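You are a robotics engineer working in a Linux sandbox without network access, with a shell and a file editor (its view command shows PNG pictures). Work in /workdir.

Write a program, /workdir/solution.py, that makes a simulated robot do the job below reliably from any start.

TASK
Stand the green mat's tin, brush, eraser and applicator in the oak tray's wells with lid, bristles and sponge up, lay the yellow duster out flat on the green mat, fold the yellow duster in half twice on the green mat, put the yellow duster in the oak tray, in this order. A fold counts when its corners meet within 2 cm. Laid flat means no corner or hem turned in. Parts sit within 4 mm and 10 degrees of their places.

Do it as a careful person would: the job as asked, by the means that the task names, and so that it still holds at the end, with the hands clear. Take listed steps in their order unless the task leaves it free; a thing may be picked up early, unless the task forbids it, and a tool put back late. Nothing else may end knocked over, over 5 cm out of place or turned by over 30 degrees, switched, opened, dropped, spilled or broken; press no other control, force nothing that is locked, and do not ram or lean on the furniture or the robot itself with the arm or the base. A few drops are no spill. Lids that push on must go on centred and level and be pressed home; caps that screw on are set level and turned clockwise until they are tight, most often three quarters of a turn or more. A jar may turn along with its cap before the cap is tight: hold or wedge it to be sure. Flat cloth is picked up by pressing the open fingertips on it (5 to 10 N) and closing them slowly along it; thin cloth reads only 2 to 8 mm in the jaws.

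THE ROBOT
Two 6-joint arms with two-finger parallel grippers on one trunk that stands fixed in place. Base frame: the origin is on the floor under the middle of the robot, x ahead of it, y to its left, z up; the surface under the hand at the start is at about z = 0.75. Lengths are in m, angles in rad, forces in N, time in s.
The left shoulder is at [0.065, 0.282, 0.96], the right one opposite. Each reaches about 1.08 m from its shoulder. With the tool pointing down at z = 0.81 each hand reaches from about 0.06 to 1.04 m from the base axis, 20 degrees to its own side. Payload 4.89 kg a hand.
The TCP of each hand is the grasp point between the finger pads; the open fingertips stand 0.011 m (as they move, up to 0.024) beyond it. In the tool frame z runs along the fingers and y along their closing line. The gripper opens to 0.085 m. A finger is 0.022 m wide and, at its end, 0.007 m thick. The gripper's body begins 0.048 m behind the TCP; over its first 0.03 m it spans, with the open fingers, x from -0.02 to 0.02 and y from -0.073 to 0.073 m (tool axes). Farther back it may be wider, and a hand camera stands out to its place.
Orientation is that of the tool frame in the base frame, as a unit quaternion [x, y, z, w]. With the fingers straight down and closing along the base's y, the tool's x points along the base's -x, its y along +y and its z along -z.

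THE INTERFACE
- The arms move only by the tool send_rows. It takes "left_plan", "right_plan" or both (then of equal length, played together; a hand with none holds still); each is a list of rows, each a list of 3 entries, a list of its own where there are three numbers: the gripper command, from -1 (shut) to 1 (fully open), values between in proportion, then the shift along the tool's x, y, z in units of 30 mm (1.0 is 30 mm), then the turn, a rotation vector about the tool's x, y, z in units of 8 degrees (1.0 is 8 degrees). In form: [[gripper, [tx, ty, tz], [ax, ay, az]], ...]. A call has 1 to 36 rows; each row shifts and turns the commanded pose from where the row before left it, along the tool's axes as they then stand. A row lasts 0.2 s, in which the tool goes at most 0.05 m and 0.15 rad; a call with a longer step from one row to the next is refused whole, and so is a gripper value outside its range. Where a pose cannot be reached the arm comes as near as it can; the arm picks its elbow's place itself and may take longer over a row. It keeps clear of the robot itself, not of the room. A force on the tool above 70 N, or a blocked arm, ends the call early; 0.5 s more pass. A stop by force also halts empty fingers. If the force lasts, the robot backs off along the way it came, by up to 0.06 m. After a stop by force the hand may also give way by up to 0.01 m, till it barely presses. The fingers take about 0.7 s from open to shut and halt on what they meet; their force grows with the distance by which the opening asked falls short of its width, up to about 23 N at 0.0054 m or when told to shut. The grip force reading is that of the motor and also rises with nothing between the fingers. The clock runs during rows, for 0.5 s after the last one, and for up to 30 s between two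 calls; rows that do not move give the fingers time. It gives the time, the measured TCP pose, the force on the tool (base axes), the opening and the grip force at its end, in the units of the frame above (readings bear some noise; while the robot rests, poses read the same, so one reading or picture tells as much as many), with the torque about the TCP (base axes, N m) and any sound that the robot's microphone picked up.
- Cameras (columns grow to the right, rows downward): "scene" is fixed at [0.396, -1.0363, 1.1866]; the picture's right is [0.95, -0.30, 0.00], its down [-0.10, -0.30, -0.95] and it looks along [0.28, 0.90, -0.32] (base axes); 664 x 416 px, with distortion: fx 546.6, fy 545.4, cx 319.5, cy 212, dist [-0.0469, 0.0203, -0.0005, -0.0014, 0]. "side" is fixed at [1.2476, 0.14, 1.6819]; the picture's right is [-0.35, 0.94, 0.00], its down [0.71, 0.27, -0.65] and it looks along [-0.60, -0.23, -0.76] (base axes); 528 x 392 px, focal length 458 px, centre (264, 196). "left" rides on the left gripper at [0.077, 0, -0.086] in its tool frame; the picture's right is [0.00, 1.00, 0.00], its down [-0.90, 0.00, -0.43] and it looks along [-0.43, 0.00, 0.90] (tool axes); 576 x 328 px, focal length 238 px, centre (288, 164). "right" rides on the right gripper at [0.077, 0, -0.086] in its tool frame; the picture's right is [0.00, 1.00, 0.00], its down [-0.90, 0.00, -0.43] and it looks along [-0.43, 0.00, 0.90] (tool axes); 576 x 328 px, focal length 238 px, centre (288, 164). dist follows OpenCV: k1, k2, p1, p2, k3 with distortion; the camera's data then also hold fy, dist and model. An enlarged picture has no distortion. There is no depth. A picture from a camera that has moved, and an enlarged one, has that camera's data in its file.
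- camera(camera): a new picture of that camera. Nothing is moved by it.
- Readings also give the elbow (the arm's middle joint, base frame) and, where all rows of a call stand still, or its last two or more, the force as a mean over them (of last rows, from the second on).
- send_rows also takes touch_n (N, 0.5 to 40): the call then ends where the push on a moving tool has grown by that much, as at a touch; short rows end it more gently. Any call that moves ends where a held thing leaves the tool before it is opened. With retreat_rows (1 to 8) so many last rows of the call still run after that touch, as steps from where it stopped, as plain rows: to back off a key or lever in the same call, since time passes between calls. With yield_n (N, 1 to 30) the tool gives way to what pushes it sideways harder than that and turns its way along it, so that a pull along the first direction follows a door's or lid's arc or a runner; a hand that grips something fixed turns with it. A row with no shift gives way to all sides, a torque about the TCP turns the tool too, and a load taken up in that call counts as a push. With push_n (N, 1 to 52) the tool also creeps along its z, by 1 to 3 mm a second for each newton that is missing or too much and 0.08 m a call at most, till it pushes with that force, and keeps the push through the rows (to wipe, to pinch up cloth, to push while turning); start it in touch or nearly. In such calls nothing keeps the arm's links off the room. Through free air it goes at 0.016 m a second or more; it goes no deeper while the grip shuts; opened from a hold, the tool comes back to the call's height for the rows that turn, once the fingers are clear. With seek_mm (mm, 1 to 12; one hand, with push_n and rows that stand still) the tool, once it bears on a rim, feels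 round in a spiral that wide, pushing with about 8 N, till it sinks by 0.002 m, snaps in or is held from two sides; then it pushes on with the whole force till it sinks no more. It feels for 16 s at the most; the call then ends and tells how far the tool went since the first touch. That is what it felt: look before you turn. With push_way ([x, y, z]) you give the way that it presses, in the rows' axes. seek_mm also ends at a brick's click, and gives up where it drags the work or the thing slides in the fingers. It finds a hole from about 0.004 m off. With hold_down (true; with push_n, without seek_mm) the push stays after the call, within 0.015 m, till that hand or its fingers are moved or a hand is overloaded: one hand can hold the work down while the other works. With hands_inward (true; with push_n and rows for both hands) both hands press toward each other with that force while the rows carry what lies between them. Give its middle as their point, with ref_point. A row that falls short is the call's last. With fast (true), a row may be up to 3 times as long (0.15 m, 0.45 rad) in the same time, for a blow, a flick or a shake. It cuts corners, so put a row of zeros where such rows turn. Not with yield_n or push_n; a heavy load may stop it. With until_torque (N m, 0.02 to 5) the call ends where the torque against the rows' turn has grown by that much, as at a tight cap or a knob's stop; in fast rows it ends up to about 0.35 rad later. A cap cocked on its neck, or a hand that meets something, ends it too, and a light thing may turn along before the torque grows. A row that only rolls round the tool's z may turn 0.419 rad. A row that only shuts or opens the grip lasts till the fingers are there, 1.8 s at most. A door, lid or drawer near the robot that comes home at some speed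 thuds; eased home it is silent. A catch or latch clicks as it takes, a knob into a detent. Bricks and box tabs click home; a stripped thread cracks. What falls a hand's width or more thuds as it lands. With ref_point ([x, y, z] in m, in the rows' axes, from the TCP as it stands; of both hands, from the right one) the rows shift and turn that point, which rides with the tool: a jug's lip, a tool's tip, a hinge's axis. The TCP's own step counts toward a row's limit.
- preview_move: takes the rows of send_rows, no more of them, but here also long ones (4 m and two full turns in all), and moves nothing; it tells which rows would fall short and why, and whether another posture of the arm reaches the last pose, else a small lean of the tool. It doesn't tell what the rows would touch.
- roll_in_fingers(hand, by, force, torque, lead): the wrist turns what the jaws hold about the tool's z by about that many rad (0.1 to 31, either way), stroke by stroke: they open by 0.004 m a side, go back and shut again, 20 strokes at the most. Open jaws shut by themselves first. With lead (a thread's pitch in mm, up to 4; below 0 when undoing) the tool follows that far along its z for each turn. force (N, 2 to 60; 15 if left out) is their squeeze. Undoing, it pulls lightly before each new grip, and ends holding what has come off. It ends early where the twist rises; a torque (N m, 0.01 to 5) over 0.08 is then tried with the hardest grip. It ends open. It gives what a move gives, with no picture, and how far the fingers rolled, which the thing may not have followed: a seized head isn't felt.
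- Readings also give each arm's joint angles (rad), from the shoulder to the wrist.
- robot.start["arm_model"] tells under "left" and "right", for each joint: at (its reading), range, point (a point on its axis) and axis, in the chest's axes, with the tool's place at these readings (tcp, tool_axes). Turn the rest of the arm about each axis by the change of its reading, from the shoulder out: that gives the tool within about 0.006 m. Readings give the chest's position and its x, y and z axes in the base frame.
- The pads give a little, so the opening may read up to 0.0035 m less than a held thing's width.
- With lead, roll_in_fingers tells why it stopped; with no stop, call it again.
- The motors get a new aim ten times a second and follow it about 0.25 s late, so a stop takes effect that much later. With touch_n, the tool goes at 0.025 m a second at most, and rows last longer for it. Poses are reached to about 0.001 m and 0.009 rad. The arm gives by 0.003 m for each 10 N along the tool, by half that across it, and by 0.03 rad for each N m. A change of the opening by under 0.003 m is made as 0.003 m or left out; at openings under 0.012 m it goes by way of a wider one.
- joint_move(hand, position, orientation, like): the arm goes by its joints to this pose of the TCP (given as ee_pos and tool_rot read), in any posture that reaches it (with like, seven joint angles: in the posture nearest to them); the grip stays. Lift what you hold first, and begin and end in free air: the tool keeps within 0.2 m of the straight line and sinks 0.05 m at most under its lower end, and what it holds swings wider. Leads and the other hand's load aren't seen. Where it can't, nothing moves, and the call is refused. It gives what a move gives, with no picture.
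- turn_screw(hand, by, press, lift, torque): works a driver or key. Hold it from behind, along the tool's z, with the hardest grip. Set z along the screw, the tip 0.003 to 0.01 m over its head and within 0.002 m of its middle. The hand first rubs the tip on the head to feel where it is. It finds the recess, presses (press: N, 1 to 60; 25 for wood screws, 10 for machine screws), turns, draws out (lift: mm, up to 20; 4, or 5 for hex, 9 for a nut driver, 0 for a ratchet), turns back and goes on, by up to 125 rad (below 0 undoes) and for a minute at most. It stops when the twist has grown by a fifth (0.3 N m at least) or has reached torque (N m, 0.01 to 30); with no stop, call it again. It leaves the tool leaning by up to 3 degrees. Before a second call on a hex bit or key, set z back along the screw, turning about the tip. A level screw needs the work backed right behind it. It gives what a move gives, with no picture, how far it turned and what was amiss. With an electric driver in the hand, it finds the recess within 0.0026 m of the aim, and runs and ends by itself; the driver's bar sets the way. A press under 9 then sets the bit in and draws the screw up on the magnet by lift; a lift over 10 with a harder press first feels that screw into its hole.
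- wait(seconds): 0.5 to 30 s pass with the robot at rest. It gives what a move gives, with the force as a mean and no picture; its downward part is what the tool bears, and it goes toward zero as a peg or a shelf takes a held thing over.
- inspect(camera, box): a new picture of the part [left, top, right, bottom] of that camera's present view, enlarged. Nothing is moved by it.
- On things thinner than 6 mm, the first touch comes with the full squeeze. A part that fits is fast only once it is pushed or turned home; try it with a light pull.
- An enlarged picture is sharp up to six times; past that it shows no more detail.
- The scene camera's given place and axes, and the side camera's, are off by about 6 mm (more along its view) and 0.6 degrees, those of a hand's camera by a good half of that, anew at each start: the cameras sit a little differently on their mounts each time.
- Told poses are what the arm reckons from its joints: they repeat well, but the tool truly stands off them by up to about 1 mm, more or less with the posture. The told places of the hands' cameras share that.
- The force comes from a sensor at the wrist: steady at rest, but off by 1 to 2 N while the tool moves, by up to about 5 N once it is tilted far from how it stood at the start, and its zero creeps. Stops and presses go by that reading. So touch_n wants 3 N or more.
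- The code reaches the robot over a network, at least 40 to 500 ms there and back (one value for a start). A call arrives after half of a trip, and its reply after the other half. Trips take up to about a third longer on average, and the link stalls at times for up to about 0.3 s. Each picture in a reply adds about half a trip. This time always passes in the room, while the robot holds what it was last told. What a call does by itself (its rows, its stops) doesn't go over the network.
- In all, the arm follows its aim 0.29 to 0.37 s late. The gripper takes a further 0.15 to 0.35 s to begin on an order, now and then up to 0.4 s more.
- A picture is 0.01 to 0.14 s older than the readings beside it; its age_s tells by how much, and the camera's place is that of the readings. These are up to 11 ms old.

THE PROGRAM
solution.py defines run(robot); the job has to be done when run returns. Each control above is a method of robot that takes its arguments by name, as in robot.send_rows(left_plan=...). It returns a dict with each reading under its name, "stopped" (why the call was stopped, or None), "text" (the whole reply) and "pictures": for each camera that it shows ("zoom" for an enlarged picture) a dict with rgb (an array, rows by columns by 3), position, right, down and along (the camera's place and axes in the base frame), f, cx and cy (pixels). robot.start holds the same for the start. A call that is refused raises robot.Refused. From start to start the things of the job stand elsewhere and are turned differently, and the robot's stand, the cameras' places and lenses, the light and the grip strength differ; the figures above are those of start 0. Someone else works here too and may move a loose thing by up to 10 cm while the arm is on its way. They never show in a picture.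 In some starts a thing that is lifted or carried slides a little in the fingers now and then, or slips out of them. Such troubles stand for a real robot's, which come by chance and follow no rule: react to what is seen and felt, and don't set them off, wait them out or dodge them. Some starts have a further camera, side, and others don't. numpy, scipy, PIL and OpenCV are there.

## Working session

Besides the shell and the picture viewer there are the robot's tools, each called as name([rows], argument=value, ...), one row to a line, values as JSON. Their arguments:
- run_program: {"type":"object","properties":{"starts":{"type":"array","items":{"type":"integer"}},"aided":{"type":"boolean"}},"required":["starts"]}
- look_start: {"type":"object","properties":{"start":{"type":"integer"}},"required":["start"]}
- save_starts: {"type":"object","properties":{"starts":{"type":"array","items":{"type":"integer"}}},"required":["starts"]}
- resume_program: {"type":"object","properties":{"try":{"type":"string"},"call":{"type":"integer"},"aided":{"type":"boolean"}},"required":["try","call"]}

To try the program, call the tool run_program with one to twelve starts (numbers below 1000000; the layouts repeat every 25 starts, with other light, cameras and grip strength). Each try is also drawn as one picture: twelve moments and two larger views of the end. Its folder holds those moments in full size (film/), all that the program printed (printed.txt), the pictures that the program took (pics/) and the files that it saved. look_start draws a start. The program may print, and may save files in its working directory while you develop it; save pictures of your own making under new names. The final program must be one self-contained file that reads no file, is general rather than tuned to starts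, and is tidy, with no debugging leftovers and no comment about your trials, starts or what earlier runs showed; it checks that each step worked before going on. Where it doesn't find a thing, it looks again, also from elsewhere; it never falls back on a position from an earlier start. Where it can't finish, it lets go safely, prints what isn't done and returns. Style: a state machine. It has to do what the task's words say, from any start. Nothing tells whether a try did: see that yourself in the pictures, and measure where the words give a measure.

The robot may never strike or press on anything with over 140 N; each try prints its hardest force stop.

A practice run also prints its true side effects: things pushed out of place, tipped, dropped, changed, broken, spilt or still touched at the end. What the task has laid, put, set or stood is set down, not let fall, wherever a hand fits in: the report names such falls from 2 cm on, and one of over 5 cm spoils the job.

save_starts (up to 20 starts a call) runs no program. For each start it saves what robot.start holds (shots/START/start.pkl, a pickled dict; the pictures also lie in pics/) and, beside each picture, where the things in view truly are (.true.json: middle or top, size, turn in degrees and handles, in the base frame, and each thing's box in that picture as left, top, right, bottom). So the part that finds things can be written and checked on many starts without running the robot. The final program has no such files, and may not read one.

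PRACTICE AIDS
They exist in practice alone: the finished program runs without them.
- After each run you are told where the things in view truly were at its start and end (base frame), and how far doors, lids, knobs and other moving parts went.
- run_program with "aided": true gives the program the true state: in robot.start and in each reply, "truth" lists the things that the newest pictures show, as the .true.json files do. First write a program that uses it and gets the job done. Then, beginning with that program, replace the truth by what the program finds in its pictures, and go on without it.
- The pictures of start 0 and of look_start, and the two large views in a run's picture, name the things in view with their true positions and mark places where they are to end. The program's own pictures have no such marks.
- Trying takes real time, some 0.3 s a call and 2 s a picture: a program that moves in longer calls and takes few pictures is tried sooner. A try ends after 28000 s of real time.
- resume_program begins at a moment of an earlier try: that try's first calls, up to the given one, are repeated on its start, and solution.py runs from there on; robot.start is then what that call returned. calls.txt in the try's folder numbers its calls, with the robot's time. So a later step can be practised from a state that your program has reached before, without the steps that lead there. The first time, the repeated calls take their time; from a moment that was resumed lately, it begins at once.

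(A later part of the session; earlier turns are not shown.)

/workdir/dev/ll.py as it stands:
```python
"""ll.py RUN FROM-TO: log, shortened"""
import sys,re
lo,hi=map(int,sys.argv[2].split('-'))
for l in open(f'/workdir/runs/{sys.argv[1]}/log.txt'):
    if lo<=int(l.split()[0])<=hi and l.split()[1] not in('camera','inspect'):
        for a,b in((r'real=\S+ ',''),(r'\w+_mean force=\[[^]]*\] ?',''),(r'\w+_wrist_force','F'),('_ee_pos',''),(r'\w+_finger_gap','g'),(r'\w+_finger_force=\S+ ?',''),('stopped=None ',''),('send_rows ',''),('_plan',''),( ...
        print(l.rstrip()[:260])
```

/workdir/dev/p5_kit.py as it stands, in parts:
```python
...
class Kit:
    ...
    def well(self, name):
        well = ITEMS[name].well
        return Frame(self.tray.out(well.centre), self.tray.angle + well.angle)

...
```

```bash
cd /workdir/dev && ./py ll.py 082_start14 268-281; grep -n "^27[5-8] " ../runs/082_start14/calls.txt | cut -c1-300
```

```text
268 {right: 3 left: 3} time=479.5 left=[0.704 -0.156 0.819] F=[0.2 -0.4 0.2] g=0.04 right=[0.700 -0.424 0.822] F=[-0.4 0.2 -0.1] g=0.040
269 {right: 4 left: 4} time=481.1 left=[0.703 -0.156 0.782] F=[-0.4 0.8 6.9] g=0.04 right=[0.700 -0.424 0.782] F=[-1.0 0.1 1.1] g=0.040
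270 {right: 6 left: 6 push_n: 7} time=489.2 left=[0.704 -0.156 0.784] F=[-0.3 0.4 7.1] g=0.001 right=[0.701 -0.424 0.784] F=[1.0 -0.1 6.7] g=0.002
271 {right: 5 left: 5} time=490.9 left=[0.704 -0.156 0.815] F=[0.4 -0.6 -1.0] g=0.001 right=[0.700 -0.424 0.814] F=[-0.6 0.1 -0.6] g=0.001
272 {left: 20 right: 20} time=495.8 left=[0.573 -0.352 0.945] F=[0.5 -0.4 -0.7] g=0.001 right=[0.837 -0.411 0.945] F=[-0.6 0.1 -0.9] g=0.001
273 wait {seconds: 1} time=497.4 left=[0.573 -0.352 0.945] F=[0.2 -0.5 -0.6] g=0.001 right=[0.837 -0.411 0.944] F=[-0.5 0.1 -0.7] g=0.001
275 {left: 19 right: 19} time=502.0 left=[0.613 -0.155 0.789] F=[0.1 -1.3 -0.8] g=0.001 right=[0.875 -0.210 0.789] F=[-1.0 -1.3 -0.5] g=0.001
276 {right: 1} time=503.3 left=[0.613 -0.155 0.789] F=[-0.4 -1.6 -0.7] g=0.001 right=[0.875 -0.210 0.789] F=[-0.8 -1.4 -0.3] g=0.019
277 {right: 6} time=505.6 left=[0.613 -0.155 0.789] F=[-0.1 -1.4 -0.8] g=0.001 right=[0.882 -0.170 0.831] F=[-0.3 -1.0 -1.1] g=0.019 right hand out of reach approached as far as the arm can=row 5 (row 5: joint 3 at its end (1 is at the shoulder); short by 0.01
279 {left: 1 touch_n: 5} time=506.6 left=[0.613 -0.155 0.789] F=[-0.1 -1.3 -1.0] g=0.001 right=[0.882 -0.170 0.831] F=[-0.4 -0.8 -0.6] g=0.019
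280 {left: 1 right: 1} time=507.9 left=[0.613 -0.155 0.790] F=[0.2 -1.9 0.9] g=0.04 right=[0.882 -0.170 0.831] F=[-0.3 -0.9 -0.6] g=0.04
281 {left: 7 right: 7} time=509.2 left=[0.613 -0.155 0.825] F=[0.3 -0.8 -1.3] g=0.04 right=[0.880 -0.171 0.855] F=[-0.6 -0.9 0.1] g=0.04 right hand out of reach approached as far as the arm can=row 3 (row 3: joint 3 at its end (1 is at the shoulder); short by 
275:275 502.0 s send_rows
276:276 503.3 s send_rows
277:277 505.6 s send_rows
278:278 505.7 s camera
```

```bash
cd /workdir/runs && for d in 082_start*; do grep "out of reach" $d/log.txt | sed -E "s/^([0-9]+) send_rows (\{[^}]*\}).*((left|right) hand out of reach).*short by ([0-9.]+ m[^)]*).*/\1 \2 \3 \5/" | cut -c1-110 | awk -v d=$d '{print d,$0}'; done | awk '{k=$3" "$4" "$5" "$6; c[k]++; e[k]=$0} END{for(k in c) print c[k], e[k]}' | sort -rn | head -30; cd /workdir/dev; cat p4_eyes.py p5_kit.py
```

```text
16 082_start5 289 {'right_plan': 6} right hand out of reach 0.009 m and 0.0 rad
16 082_start3 477 {'left_plan': 3, 'right_plan': 3} left hand out of reach 0.026 m and 0.0 rad
15 082_start5 294 {'left_plan': 5, 'right_plan': 5} right hand out of reach 0.028 m and 0.0 rad
9 082_start5 293 {'left_plan': 8, 'right_plan': 8} right hand out of reach 0.011 m and 0.0 rad
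8 082_start3 461 {'left_plan': 7, 'right_plan': 7} right hand out of reach 0.012 m and 0.0 rad
from p3_shapes import *  # build: drop


# ---------------------------------------------------------------- looking

SIGHT = 0.20                # between the fingers and the clearest line of sight of a hand's camera
TRAVEL_Z = 0.90
REST = {h: (np.array([0.42, 0.42 * SIDE[h], 1.08]), tool()) for h in HANDS}


def viewpoint(hand, target, distance, yaws):
    """A pose that looks at the target from above, as nearly straight down as the arm's reach allows."""
    way = outward(hand, target)
    for slant in np.arange(0.0, 1.0, 0.03):
        tilt = turn(at(-across(way), 0) * slant)
        for yaw in yaws:
            rot = tilt @ tool(yaw, -SIGHT * along(yaw))
            p = target + tilt @ UP * distance - rot @ CAMERA_AT
            if reachable(hand, p, rot):
                return p, rot
    raise Setback("a place is too far off to look at")


class Eyes:
    """Takes the hands' cameras where they are needed and keeps what is known of them."""

    def __init__(self, rig):
        self.rig = rig
        self.error = {h: np.zeros(6) for h in HANDS}
        self.balance = {h: white_balance(np.float32(rig.robot.start["pictures"][h]["rgb"])) for h in HANDS}

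    def travel(self, goals, gap=None):
        """Moves hands to their goals by way of a safe height; a hand without a goal goes to rest."""
        rig = self.rig
        ends = {hand: goals.get(hand, REST[hand]) for hand in HANDS}
        for _ in range(2):
            starts, ways = {}, {}
            for hand, (q, end) in ends.items():
                p, rot = rig.aim[hand]
                if hand in goals or apart(p, q) > 0.01:
                    starts[hand] = [(at(p, max(p[2], TRAVEL_Z)), rot)]
                    if ends[hand] is REST[hand] and apart(p, rig.aim[OTHER[hand]][0]) < 0.35:
                        starts[hand].append((starts[hand][0][0] + (0.0, 0.12 * SIDE[hand], 0.0), rot))
                    ways[hand] = [(at(q, max(q[2], TRAVEL_Z)), end), (q, end), (q, end)]
            rig.play(rig.route(starts))
            stopped = rig.reply["stopped"] or rig.play(rig.route(ways), None if gap is None else dict.fromkeys(goals, [gap]))
            if not stopped and all(apart(rig.pose(hand)[0], q) < 0.015 for hand, (q, _) in ends.items()):
                return
        raise Setback(f"an arm did not get where it was to go: {stopped}")

    def rest(self):
        self.travel(REST, OPEN)

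    def look(self, hand, target=None, half=None):
        """A picture from where the hand is, enlarged to `half` round the target if that is given."""
        if target is None:
            data = self.rig.robot.camera(camera=hand)["pictures"][hand]
        else:
            lens = self.rig.robot.start["pictures"][hand]
            p, rot = self.rig.pose(hand)
            local = (rot.T @ (target - p) - CAMERA_AT) @ CAMERA_AXES
            size = np.array(lens["rgb"].shape[1::-1], float)
            span = size * min(1.0, 2 * lens["f"] * half / local[2] / size[1])
            corner = np.clip([lens["cx"], lens["cy"]] + lens["f"] * local[:2] / local[2] - span / 2, 0, size - span)
            box = [int(v) for v in (*corner, *(corner + span))]
            data = self.rig.robot.inspect(camera=hand, box=box)["pictures"]["zoom"]
        return Picture(data, self.error[hand], self.balance[hand], self.rig.gap(hand))

    def peer(self, hand, target, distance, half, yaws=None):
        """Goes over the target and takes an enlarged picture of it."""
        ahead = heading(outward(hand, target))
        yaws = yaws or [ahead + SIDE[hand] * swing for swing in (0.0, 0.8, 1.6, 2.2)]
        self.travel({hand: viewpoint(hand, target, distance, yaws)}, OPEN)
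        return self.look(hand, target, half)

    def overview(self, spots):
        """Wide pictures of the table from over each hand's spot."""
        self.travel({hand: (at(xy, 1.16), reaching(hand, at(xy, 1.16), 0.0)) for hand, xy in spots.items()}, OPEN)
        return [self.look(hand) for hand in spots]

    def calibrate(self, hand, tray):
        """Fits how the hand's camera sits on its mount from views all round the wells; gives the tray."""
        wells = at(tray.out((-0.09, 0.0)), BLOCK_Z)
        ahead = heading(outward(hand, wells))
        pictures = []
        for swing, distance, aside in ((-2.2, 0.22, 0), (0, 0.26, -0.13), (0, 0.26, 0.13), (1, 0.36, 0), (2.2, 0.22, 0)):
            spot = wells + at(across(along(ahead)), 0) * aside
            self.travel({hand: viewpoint(hand, spot, distance, [ahead + swing])}, OPEN)
            pictures.append(self.look(hand, wells, 0.1))
        tray, error, share = fit_tray(pictures, tray, 0.012, np.zeros(6))
        note("calibrate", hand, tray.centre * 1000, tray.angle, error * 1000, share)  # dbg
        if share < 0.3:
            raise Setback("the tray's wells are not where they seemed")
        self.error[hand] = error
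        return tray
from p4_eyes import *  # build: drop


# ---------------------------------------------------------------- stowing the kit

class Grip:
    """A hand's hold on an item: the tool's yaw from the item's heading, and the TCP's height over its foot."""

    def __init__(self, hand, item, twist, width):
        self.hand, self.item, self.twist, self.width = hand, item, twist, width
        self.rise = item.tips + fingertip(width)

    def pose(self, frame, foot):
        return at(frame.centre, foot + self.rise), tool(frame.angle + self.twist)

    def opening(self):
        return min(OPEN, self.width + 0.011)


class Kit:
    """Finds the tin, brush, eraser and applicator and stands them in their wells."""

    def __init__(self, rig, eyes, mat, tray):
        self.rig, self.eyes, self.mat, self.tray = rig, eyes, mat, tray
        self.calibrated = set()
        self.stowed = set()
        self.places = {}            # likely frames of each item that is not in its well, the best first
        self.ground = None

    def well(self, name):
        well = ITEMS[name].well
        return Frame(self.tray.out(well.centre), self.tray.angle + well.angle)

    def level(self, xy):
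        """The height of the table, the mat or the tray at this place."""
        local = self.tray.into(xy)
        if TRAY.beyond(local) < 0:
            return BLOCK_Z if local[0] < BLOCK_END else FLOOR_Z
        return MAT_Z if MAT.beyond(self.mat.into(xy)) < 0.003 else TABLE_Z

    def wells_middle(self):
        return at(self.tray.out((-0.09, 0.0)), BLOCK_Z)

    def survey(self, shift=(0.0, 0.0)):
        """Looks over the mat's near side and notes where the tray and the loose items seem to be."""
        middle = self.mat.out((-0.13, 0.18)) + shift
        pictures = self.eyes.overview({"left": middle + (-0.02, 0.02)})
        tray = spot_tray(pictures)
        if tray and apart(tray.out((-0.09, 0.0)), self.wells_middle()[:2]) > 0.008:
            self.tray = tray
        self.ground = Chart(pictures, middle, np.array([0.3, 0.42]), MAT_Z + 0.01, 0.004)
        for name in ITEMS.keys() - self.stowed:
            shape = ITEMS[name].shape
            chart = Chart(pictures, middle, np.array([0.3, 0.42]), shape.z, 0.002)
            ranked = [(score - 5 * max(0.0, MAT.beyond(self.mat.into(frame.centre)) - 0.01)
                       - 0.2 * (TRAY.beyond(self.tray.into(frame.centre)) < 0), frame)
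                      for score, frame in shape.matches(chart, 0.008, 12)]
            self.places[name] = [frame for score, frame in sorted(ranked, key=lambda m: -m[0])[:3] if score > 0.3]

    def measure(self, hand, name, near, foot=MAT_Z):
        """Looks straight down on an item; gives its exact frame and the picture, or None for the frame."""
        shape = ITEMS[name].shape
        z = shape.z + foot - MAT_Z
        for _ in range(3):
            picture = self.eyes.peer(hand, at(near, z), 0.22, shape.size[0] / 2 + 0.035)
            found = shape.matches(Chart([picture], near, 0.1, z, 0.001), 0.005, 4)
            if not found or found[0][0] < 0.55:
                break
            edge = shape.edge + [0, 0, foot - MAT_Z, 0, 0]
            frame, rise, share = fit_edges([picture], [found[0][1]], edge, shape.contrast, [0.0], 0.02)
            note("measure", name, hand, found[0][0], frame.centre * 1000, math.degrees(frame.angle), rise * 1000, share)  # dbg
            if apart(frame.centre, near) > 0.012:
                near = frame.centre
            elif share > 0.55 and abs(rise[0]) < 0.02:
                return frame, picture
            else:
                break
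        return None, picture

    def hand_for(self, name, place):
        def strain(hand):
            return max(posture(hand, at(xy, 0.82), tool())[0] for xy in (place, self.well(name).centre))
        return "left" if strain("left") < max(MAX_SPAN - 0.02, strain("right")) else "right"

    def calibrate(self, hand):
        if hand not in self.calibrated:
            self.tray = self.eyes.calibrate(hand, self.tray)
            self.calibrated.add(hand)

    def refit_tray(self, hand):
        self.calibrate(hand)
        picture = self.eyes.peer(hand, self.wells_middle(), 0.22, 0.1)
        tray, _, share = fit_tray([picture], self.tray, 0.012)
        note("tray", hand, tray.centre * 1000, tray.angle, share)  # dbg
        if share < 0.2:
            raise Setback("the tray is not where it was")
        self.tray = tray

    def choose_grip(self, hand, name, frame, picture):
        """The grip that leaves the fingers most room, and the frames of the item before and after."""
        item, well = ITEMS[name], self.well(name)
        chart = Chart([picture], frame.centre, 0.08, MAT_Z + 0.02, 0.001)
        clutter = chart.seen & ~chart.bare & (item.shape.beyond(frame.into(chart.xy)) > 0.004)
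        room = ndimage.distance_transform_edt(~clutter) * chart.cell
        grip = Grip(hand, item, 0.0, item.shape.size[-1])
        pads = np.array([(x, side * (grip.opening() / 2 + y))
                         for x in (-0.011, 0, 0.011) for y in (0.002, 0.01) for side in (-1, 1)])

        def roll(angle):
            return abs(wrap(angle - heading(outward(hand, frame.centre))))

        def merit(angle):
            return min(0.006, chart.value(room, Frame(frame.centre, angle).out(pads)).min()) - 0.0005 * roll(angle)

        steps = 18 if item.shape.round else 2
        start = max(frame.angle + np.arange(steps) * 2 * math.pi / steps, key=merit)
        square = self.tray.angle if item.shape.round else well.angle
        end = min((square, square + math.pi), key=lambda angle: abs(wrap(angle - start)) + roll(angle))
        return grip, Frame(frame.centre, start), Frame(well.centre, end)

    def holding(self, grip):
        return abs(self.rig.gap(grip.hand) + 0.001 - grip.width) < 0.0045

    def still_there(self, hand, item, frame, foot):
        """Whether the item is seen at its place from close over it."""
        top = at(frame.centre, foot + item.height)
        picture = self.eyes.look(hand, top, item.shape.size[0] / 2 + 0.02)
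        seeming = picture.ground(picture.pixels(at(frame.centre, foot)), top[2])[:2] - frame.centre
        found = item.shape.matches(Chart([picture], top, 0.08, top[2], 0.001), 0.005, 12, seeming)
        note("before taking", [(s, (f.centre - frame.centre) * 1000) for s, f in found[:1]])  # dbg
        slack = 0.005 + 0.1 * item.shape.size[0]
        return any(score > 0.45 and apart(match.centre, frame.centre) < slack for score, match in found)

    def take(self, grip, frame, foot):
        rig, hand = self.rig, grip.hand
        top = foot + grip.item.height - grip.item.tips
        self.eyes.travel({hand: grip.pose(frame, top + 0.03)}, grip.opening())
        if not self.still_there(hand, grip.item, frame, foot):
            raise Setback("it has been moved")
        rig.settle(hand, grip.pose(frame, top + 0.01))
        if self.lower(grip, foot, 0.004, 6) > foot + 0.003:
            raise Setback("the fingers met something on the way down")
        rig.fingers([hand], [0.0, 0.0])
        note("took", rig.gap(hand), rig.force(hand))  # dbg
        if not self.holding(grip):
            self.let_go(grip)
            raise Setback("the fingers did not close on it")

    def carry(self, name, grip, start, goal):
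        """Carries the item no higher than the things along its way demand."""
        way = np.linspace(start.centre, goal.centre, 30)
        others = [(other, self.well(other)) for other in self.stowed]
        others += [(other, frames[0]) for other, frames in self.places.items()
                   if frames and other != name and other not in self.stowed]
        margin = max(grip.item.shape.size[0] / 2, grip.width / 2 + 0.01) + 0.012
        z = max([BLOCK_Z + 0.006] + [FLOOR_Z + ITEMS[other].height for other, frame in others
                            if ITEMS[other].shape.beyond(frame.into(way)).min() < margin]) + 0.013
        stopped = self.rig.go(grip.hand, *[grip.pose(start, z)] * 3, grip.pose(goal, z), step=0.02)
        note("carried", z, stopped, self.rig.gap(grip.hand))  # dbg
        if not self.holding(grip):
            raise Setback("it slipped out of the fingers")
        if stopped:
            self.rig.go(grip.hand, (self.rig.aim[grip.hand][0] + 0.02 * UP, self.rig.aim[grip.hand][1]),
                        grip.pose(goal, z + 0.02), step=0.02)

    def lower(self, grip, foot, step=0.0015, touch_n=4):
        """Lowers the hand until it bears on something; gives the height of the item's foot."""
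        p, rot = self.rig.aim[grip.hand]
        drop = self.rig.pose(grip.hand)[0][2] - grip.rise - foot
        self.rig.go(grip.hand, (p - drop * UP, rot), step=step, touch_n=touch_n)
        return self.rig.pose(grip.hand)[0][2] - grip.rise

    def let_go(self, grip):
        rig, hand = self.rig, grip.hand
        rig.fingers([hand], [max(rig.gap(hand), grip.width) + 0.008] * 2)
        p, rot = rig.aim[hand]
        rig.go(hand, (p + 0.06 * UP, rot), step=0.015)

    def set_aside(self, name, grip, start):
        """Stands the item on the nearest free part of the mat."""
        room = ndimage.distance_transform_edt(self.ground.green) * self.ground.cell
        need = max(grip.item.shape.size[0] / 2 + 0.012, grip.width / 2 + 0.02)
        cost = np.linalg.norm(self.ground.xy - start.centre, axis=-1) + 30 * np.maximum(0, need - room)
        spot = Frame(self.ground.place(np.unravel_index(cost.argmin(), cost.shape)), start.angle)
        self.carry(name, grip, start, spot)
        self.lower(grip, MAT_Z - 0.025)
        self.let_go(grip)

    def insert(self, grip, goal):
        """Lowers the item into its well, feeling for it if it lands on the rim; tells whether it is in."""
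        rig, hand = self.rig, grip.hand
        picture = self.eyes.look(hand)  # dbg
        tray, _, share = fit_tray([picture], self.tray, 0.006)  # dbg
        note("hover tray", (tray.out(grip.item.well.centre) - goal.centre) * 1000, share)  # dbg
        rig.settle(hand, grip.pose(goal, BLOCK_Z + 0.012))
        first = foot = self.lower(grip, FLOOR_Z - 0.003)
        note("lowered", foot, rig.force(hand), (rig.pose(hand)[0][:2] - goal.centre) * 1000)  # dbg
        if foot > FLOOR_Z + 0.002:
            feel = {"seek_mm": 3} if foot > BLOCK_Z - 0.004 else {"yield_n": 1.5}
            rig.play({hand: [rig.aim[hand]] * 8}, push_n=7, **feel)
            foot = rig.pose(hand)[0][2] - grip.rise
            note("sought", feel, foot, rig.reply["stopped"], (rig.pose(hand)[0][:2] - goal.centre) * 1000)  # dbg
        return foot < BLOCK_Z - 0.006 or foot < first - 0.007

    def seated(self, hand, name):
        """Whether the item is seen to stand in its well, the right way up."""
        shape = ITEMS[name].shape
        z = shape.z + FLOOR_Z - MAT_Z
        picture = self.eyes.peer(hand, at(self.well(name).centre, z), 0.22, 0.09)
        tray, _, share = fit_tray([picture], self.tray, 0.012)
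        self.tray = tray if share > 0.15 else self.tray
        well = self.well(name)
        frame, rise, share = fit_edges([picture], [well], shape.edge + [0, 0, FLOOR_Z - MAT_Z, 0, 0],
                                       shape.contrast, [0.0], 0.02)
        chart = Chart([picture], well.centre, 0.06, z, 0.001)
        filled = getattr(chart, shape.colour)[shape.beyond(well.into(chart.xy)) < -0.002].mean()
        note("seated", name, (frame.centre - well.centre) * 1000, np.array(rise) * 1000, share, filled)  # dbg
        return filled > 0.6 and share > 0.5 and apart(frame.centre, well.centre) < 0.003 and abs(rise[0]) < 0.008

    def stow(self, name):
        """One try at taking an item from where it stands to its well."""
        for place in self.places[name]:
            hand = self.hand_for(name, place.centre)
            if place is self.places[name][0] or hand not in self.calibrated:
                self.refit_tray(hand)
            outside = MAT.beyond(self.mat.into(place.centre))
            foot = (TABLE_Z if outside > 0.003 else MAT_Z) + ITEMS[name].stand
            frame, picture = self.measure(hand, name, place.centre, foot)
            if frame:
                break
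        else:
            raise Setback("it was not found")
        grip, start, goal = self.choose_grip(hand, name, frame, picture)
        self.take(grip, start, foot)
        if MAT.beyond(self.mat.into(start.centre)) > -0.006:
            self.set_aside(name, grip, start)
            raise Setback("it had to be stood level on the mat first")
        self.carry(name, grip, start, goal)
        if not self.insert(grip, goal):
            grip.rise += min(0.015, self.rig.pose(hand)[0][2] - grip.rise - FLOOR_Z)
            self.set_aside(name, grip, goal)
            raise Setback("it did not go into its well")
        self.let_go(grip)
        if not self.seated(hand, name):
            raise Setback("it does not stand in its well")
        self.stowed.add(name)
```

```bash
cd /workdir/dev && cat p6_outline.py
cat > /tmp/f1.py <<'E'
import re,json,glob,sys,numpy as np
for f in sorted(glob.glob(f'/workdir/runs/{sys.argv[1]}*/notes.txt')):
    L=open(f).read().split('\n'); st=None
    for i,l in enumerate(L):
        w=l.split()
        if len(w)<4: continue
        if w[2]=='STATE': st=w[3]
        if w[2]=='TRUTH' and w[3]=='box' and st=='smooth':
            C=np.array(json.loads(l[l.index('[['):l.index(']]')+2].replace(' ',',')))
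            s=[np.linalg.norm((C[k]-C[(k+1)%4])[:2]) for k in range(4)]
            b=L[i-1]; nums=[float(x) for x in re.findall(r'-?\d+\.?\d*(?:e-?\d+)?',b[b.index('box'):])]
            size=np.array(nums[3:5]); c=np.array(nums[5:13]).reshape(4,2)+size/2
            my=[c[0,0]+c[1,0],c[1,1]+c[2,1],c[2,0]+c[3,0],c[3,1]+c[0,1]]
            my2=[c[0,1]+c[1,1],c[1,0]+c[2,0],c[2,1]+c[3,1],c[3,0]+c[0,0]]
            nxt=next((x.split()[2:4] for x in L[i+1:] if len(x.split())>3 and x.split()[2] in('STATE','lay')),'')
            print(f.split('/')[-2][4:],w[0],'open',w[w.index('open')+1],'true',np.round(sorted(s)).astype(int),'z',sorted(C[:,2]-760)[2:],'size',size.round(),'my',np.round(sorted(my)[:2]),nxt[1] if nxt else '')
E
./py /tmp/f1.py 082 | sed 's/np.int64//g' | cut -c1-140 | head -90
```

```text
from p5_kit import *  # build: drop


# ---------------------------------------------------------------- seeing the duster

HEM = 0.294


class Corner:
    """A convex corner of an outline, with the ways along its two edges."""

    def __init__(self, point, back, forth):
        self.point, self.back, self.forth = point, unit(back), unit(forth)
        self.angle = math.acos(np.clip(self.back @ self.forth, -1, 1))
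        self.inward = unit(self.back + self.forth)


class Hem:
    """Two corners that a hem seems to join, as the hands would share them, and how much speaks against it."""

    def __init__(self, first, second, bow):
        way = unit(second.point - first.point)
        self.inward, self.length = across(way), apart(first.point, second.point)
        self.corners = dict(zip(HANDS, sorted((first, second), key=lambda corner: corner.point @ (0.5, -1.0))))
        self.angle = heading(-across(self.corners["left"].point - self.corners["right"].point))
        self.flaw = abs(self.length - HEM) + bow + 0.03 * max(abs(corner.angle - math.pi / 2) for corner in (first, second))

    def spot(self, hand, aside, inside):
        return self.corners[hand].point - SIDE[hand] * aside * across(along(self.angle)) + inside * self.inward


class Outline:
    """The duster's outline from above, anticlockwise in steps of a millimetre."""

    def __init__(self, blob):
        self.blob, self.centre, self.area = blob, blob.centre, blob.area
        ring = blob.outline if cv2.contourArea(np.float32(blob.outline), True) > 0 else blob.outline[::-1]
        ring = ndimage.gaussian_filter1d(ring, 1.0, axis=0, mode="wrap")
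        run = np.cumsum(np.linalg.norm(ring - np.roll(ring, 1, 0), axis=1))
        self.line = np.column_stack([np.interp(np.arange(0, run[-1], 0.001), run, v, period=run[-1]) for v in ring.T])
        self.in_view = blob.chart.value(ndimage.binary_erosion(blob.chart.seen, iterations=5), self.line) > 0.5

    def corners(self, arm, widest):
        """The corners narrower than `widest` between chords of the length `arm`, by their places in the line."""
        steps = round(arm * 1000)
        back, forth = (np.roll(self.line, k, 0) - self.line for k in (steps, -steps))
        angle = (np.arctan2(*back.T[::-1]) - np.arctan2(*forth.T[::-1])) % (2 * math.pi)
        peaks = (angle == ndimage.minimum_filter1d(angle, 2 * steps, mode="wrap")) & (angle < widest) & self.in_view
        return {int(k): Corner(self.line[k], back[k], forth[k]) for k in np.flatnonzero(peaks)}

    def double_corner(self, near, angle):
        """The two outermost points, one for each layer, of the corner `near` a place that points along `angle`."""
        points = np.vstack([self.line[np.linalg.norm(self.line - near, axis=1) < 0.055], near - 0.1 * along(angle)])
        return np.array([points[(points @ along(angle + swing)).argmax()] for swing in (-0.55, 0.55)])

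    def hems(self):
        corners, found = self.corners(0.03, 2.3), []
        for i, first in corners.items():
            for j, second in corners.items():
                if -0.075 < apart(first.point, second.point) - HEM < 0.03:
                    between = np.roll(self.line, -i, 0)[:(j - i) % len(self.line)]
                    bow = np.abs((between - first.point) @ across(unit(second.point - first.point))).max()
                    if bow < 0.04:
                        found.append(Hem(first, second, bow))
        return found

    def box(self, angle):
        """The frame and size of the rectangle, turned by about `angle`, that the edges follow, and its corners.

        The corners are the outline's own, near right first and then anticlockwise.
        """
        frame = Frame(self.blob.frame.centre, angle + wrap(self.blob.frame.angle - angle, math.pi / 2))
        for _ in range(2):
            local = frame.into(self.line)
            scaled = local / np.abs(local).max(0)
            sides, slopes = [], []
            for axis, sign in ((0, -1), (0, 1), (1, -1), (1, 1)):
                side = local[(sign * scaled[:, axis] > 0.5) & (np.abs(scaled[:, 1 - axis]) < 0.8)]
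                slope, level = np.polyfit(side[:, 1 - axis], side[:, axis], 1) if len(side) > 5 else (0.0, 0.0)
                sides.append(level)
                slopes.append(slope if axis else -slope)
            sides = np.reshape(sides, (2, 2))
            frame = Frame(frame.out(sides.mean(1)), frame.angle + np.mean(slopes))
        local = frame.into(self.line)
        corners = np.array([local[(local @ way).argmax()] for way in ((-1, -1), (1, -1), (1, 1), (-1, 1))])
        return frame, sides[:, 1] - sides[:, 0] + self.blob.chart.cell, corners


def spot_duster(pictures, tray, centre, half, z, cell=0.001):
    """The largest yellow patch round `centre`, with its pale sheen, if it is large enough for the duster."""
    chart = Chart(pictures, centre, half, z, cell)
    near = cv2.dilate(cv2.morphologyEx(np.uint8(chart.yellow), cv2.MORPH_OPEN, chart.disc(0.002)), chart.disc(0.012)) > 0
    sheen = near & chart.seen & (chart.warm > 0.03) & (chart.cool < -0.25) & (TRAY.beyond(tray.into(chart.xy)) > 0.02)
    blobs = chart.blobs(chart.yellow | sheen, close=0.002)
    return blobs[0] if blobs and blobs[0].area > 0.007 else None


def lowest_tip(picture, near):
    """The sight line to the lowest point of the cloth that hangs about the point `near`, or None."""
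    count, labels = cv2.connectedComponents(np.uint8(is_yellow(*tints(picture.rgb)[:2]) & (picture.free > 0)))
    rays = picture.rays(np.moveaxis(np.indices(labels.shape)[::-1], 0, -1) + 0.5)
    facing = at(unit((near - picture.position)[:2]), 0)
    points = picture.position + rays * ((near - picture.position) @ facing / (rays @ facing))[..., None]
    within = (np.linalg.norm(points[..., :2] - near[:2], axis=-1) < 0.18) & (points[..., 2] > picture.position[2] - 0.05)
    sizes = np.bincount(labels[within], minlength=count)[1:]
    if count < 2 or sizes.max() < 60:
        return None
    cloth = within & np.isin(labels, 1 + np.flatnonzero(sizes > 0.2 * sizes.max()))
    bottom = cloth & (points[..., 2] < points[cloth][:, 2].min() + 0.002)
    return picture.position, points[bottom][points[bottom][:, 2].argmin()]


def meeting(lines):
    """The point nearest to sight lines, each given by its camera and a point on it; near views count more."""
    weights = [(np.eye(3) - np.outer(unit(q - p), unit(q - p))) / apart(p, q) ** 2 for p, q in lines]
    return np.linalg.solve(sum(weights), sum(w @ p for w, (p, _) in zip(weights, lines)))


def top_edge(picture, corner, inward, aside):
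    """How far `inward` of a stack's corner the edge of its top layer runs; zero if it hides those below.

    Such an edge shows as a sharp step from the shade on the layer below up to the light on the layer itself.
    """
    depths, runs = np.arange(0.0, 0.06, 0.0003), np.arange(-0.017, 0.017, 0.001)[:, None]
    slopes, steps = np.linspace(-0.4, 0.4, 33), []
    for slope in slopes:
        rgb, seen = picture.sample(corner + (depths + slope * runs)[..., None] * at(inward, 0) + (0.029 + runs)[..., None] * at(aside, 0))
        cloth = ndimage.minimum_filter1d(seen & is_yellow(*tints(rgb)[:2]), 17, axis=1)
        sharp, soft = (ndimage.gaussian_filter1d(np.log(rgb[..., 1] + 8), width, axis=1, order=1) for width in (1.7, 5.0))
        steps.append(np.percentile((sharp - soft) * cloth, 35, axis=0))
    best = np.max(steps, 0)
    edges = np.flatnonzero((best == ndimage.maximum_filter1d(best, 9)) & (best > 0.0042))
    note("steps", [(round(depths[k] * 1000), round(float(best[k]) * 1e4)) for k in np.flatnonzero((best == ndimage.maximum_filter1d(best, 9)) & (best > 0.003))])  # dbg
    if not edges.size:
        return 0.0
    return max(0.0, depths[edges[-1]] - 0.025 * slopes[np.argmax(steps, 0)[edges[-1]]])


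class Stack:
    """The duster folded twice, its loose corners at the near right of its frame, and a close picture of these."""

    def __init__(self, outline, frame, size, picture):
        self.frame, self.size = frame, size
        local = frame.into(outline.line) + size / 2
        near = local[(local < 0.045).all(1)]
        self.corner = frame.out(near.min(0) - size / 2)
        top = at(self.corner, outline.blob.chart.z + 0.002)
        self.short = np.array([top_edge(picture, top, *axes) for axes in (frame.axes, frame.axes[::-1])])   # the top layer
        notch = np.linalg.norm(near - near.min(0), axis=1).min()
        self.spread = max(float(np.linalg.norm(self.short)), 1.5 * notch)                                   # of the corners
        note("loose", self.short * 1000, notch * 1000, size * 1000, self.spread * 1000)  # dbg
start1 491 open 0.96 true [285 289 290 292] z [(0), (0)] size [291. 293.] my [283. 286.] smooth
start1 505 open 0.97 true [285 289 290 293] z [(0), (2)] size [291. 293.] my [284. 288.] fold
start12 233 open 1 true [288 292 292 297] z [(9), (10)] size [298. 295.] my [287. 292.] fold
start12 340 open 0.99 true [282 283 293 295] z [(14), (14)] size [295. 296.] my [286. 288.] True
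start12 370 open 1 true [289 295 297 299] z [(0), (6)] size [294. 297.] my [290. 292.] fold
start12 469 open 0.96 true [271 276 285 288] z [(8), (9)] size [292. 290.] my [274. 282.] True
start12 499 open 0.98 true [280 283 289 290] z [(9), (19)] size [298. 293.] my [285. 289.] fold
start13 281 open 0.98 true [290 291 295 296] z [(0), (6)] size [296. 295.] my [289. 291.] fold
start13 434 open 0.96 true [280 283 286 291] z [(4), (9)] size [295. 289.] my [282. 283.] smooth
start13 448 open 0.96 true [280 288 289 291] z [(4), (5)] size [295. 289.] my [283. 286.] fold
start13 550 open 0.96 true [273 285 290 292] z [(3), (4)] size [289. 294.] my [279. 285.] smooth
start14 265 open 0.99 true [289 290 291 292] z [(9), (11)] size [296. 296.] my [290. 292.] fold
start14 364 open 0.99 true [290 292 293 296] z [(4), (9)] size [295. 296.] my [290. 294.] fold
start14 465 open 0.98 true [288 289 292 295] z [(9), (12)] size [294. 295.] my [293. 294.] fold
start14 565 open 0.98 true [285 285 290 295] z [(5), (15)] size [295. 295.] my [289. 289.] fold
start18 234 open 0.95 true [277 290 292 293] z [(4), (7)] size [290. 292.] my [278. 288.] True
start18 302 open 1 true [287 290 292 292] z [(10), (11)] size [296. 294.] my [286. 292.] spread
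start18 395 open 0.96 true [276 283 293 297] z [(11), (15)] size [292. 294.] my [276. 290.] smooth
start18 409 open 0.96 true [276 288 293 298] z [(11), (13)] size [293. 294.] my [275. 292.] True
start18 439 open 0.98 true [282 292 292 294] z [(6), (14)] size [298. 294.] my [288. 292.] fold
start18 584 open 0.96 true [287 288 289 289] z [(7), (9)] size [289. 296.] my [287. 290.] fold
start20 289 open 0.98 true [292 294 295 295] z [(5), (9)] size [293. 297.] my [295. 295.] True
start20 319 open 0.99 true [293 294 297 297] z [(2), (3)] size [292. 297.] my [292. 293.] fold
start20 423 open 0.97 true [256 286 292 293] z [(5), (7)] size [291. 291.] my [267. 284.] smooth
start20 437 open 0.97 true [265 290 292 293] z [(2), (9)] size [291. 291.] my [275. 285.] False
start20 484 open 0.99 true [285 286 287 289] z [(11), (15)] size [294. 296.] my [289. 290.] fold
start3 250 open 0.98 true [289 291 291 293] z [(8), (8)] size [297. 295.] my [288. 292.] fold
start3 345 open 0.98 true [288 291 293 294] z [(4), (11)] size [293. 298.] my [290. 290.] fold
start3 445 open 0.99 true [277 289 290 293] z [(7), (16)] size [298. 296.] my [289. 289.] fold
start5 263 open 0.97 true [280 288 292 295] z [(12), (13)] size [295. 295.] my [282. 290.] smooth
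start5 277 open 0.97 true [282 290 292 295] z [(10), (11)] size [295. 295.] my [285. 292.] fold
start5 391 open 0.95 true [278 290 293 296] z [(4), (10)] size [291. 291.] my [279. 292.] smooth
start5 405 open 0.95 true [279 291 293 297] z [(4), (10)] size [291. 290.] my [279. 291.] True
start5 438 open 0.96 true [270 286 294 297] z [(13), (13)] size [292. 295.] my [273. 289.] smooth
start5 452 open 0.96 true [272 290 296 297] z [(10), (11)] size [292. 295.] my [276. 292.] True
start5 482 open 0.97 true [280 292 297 300] z [(0), (11)] size [293. 293.] my [279. 295.] smooth
start5 496 open 0.97 true [277 292 297 300] z [(2), (11)] size [293. 293.] my [277. 294.] spread
```

```bash
cd /workdir; nproc
```

```text
2
```

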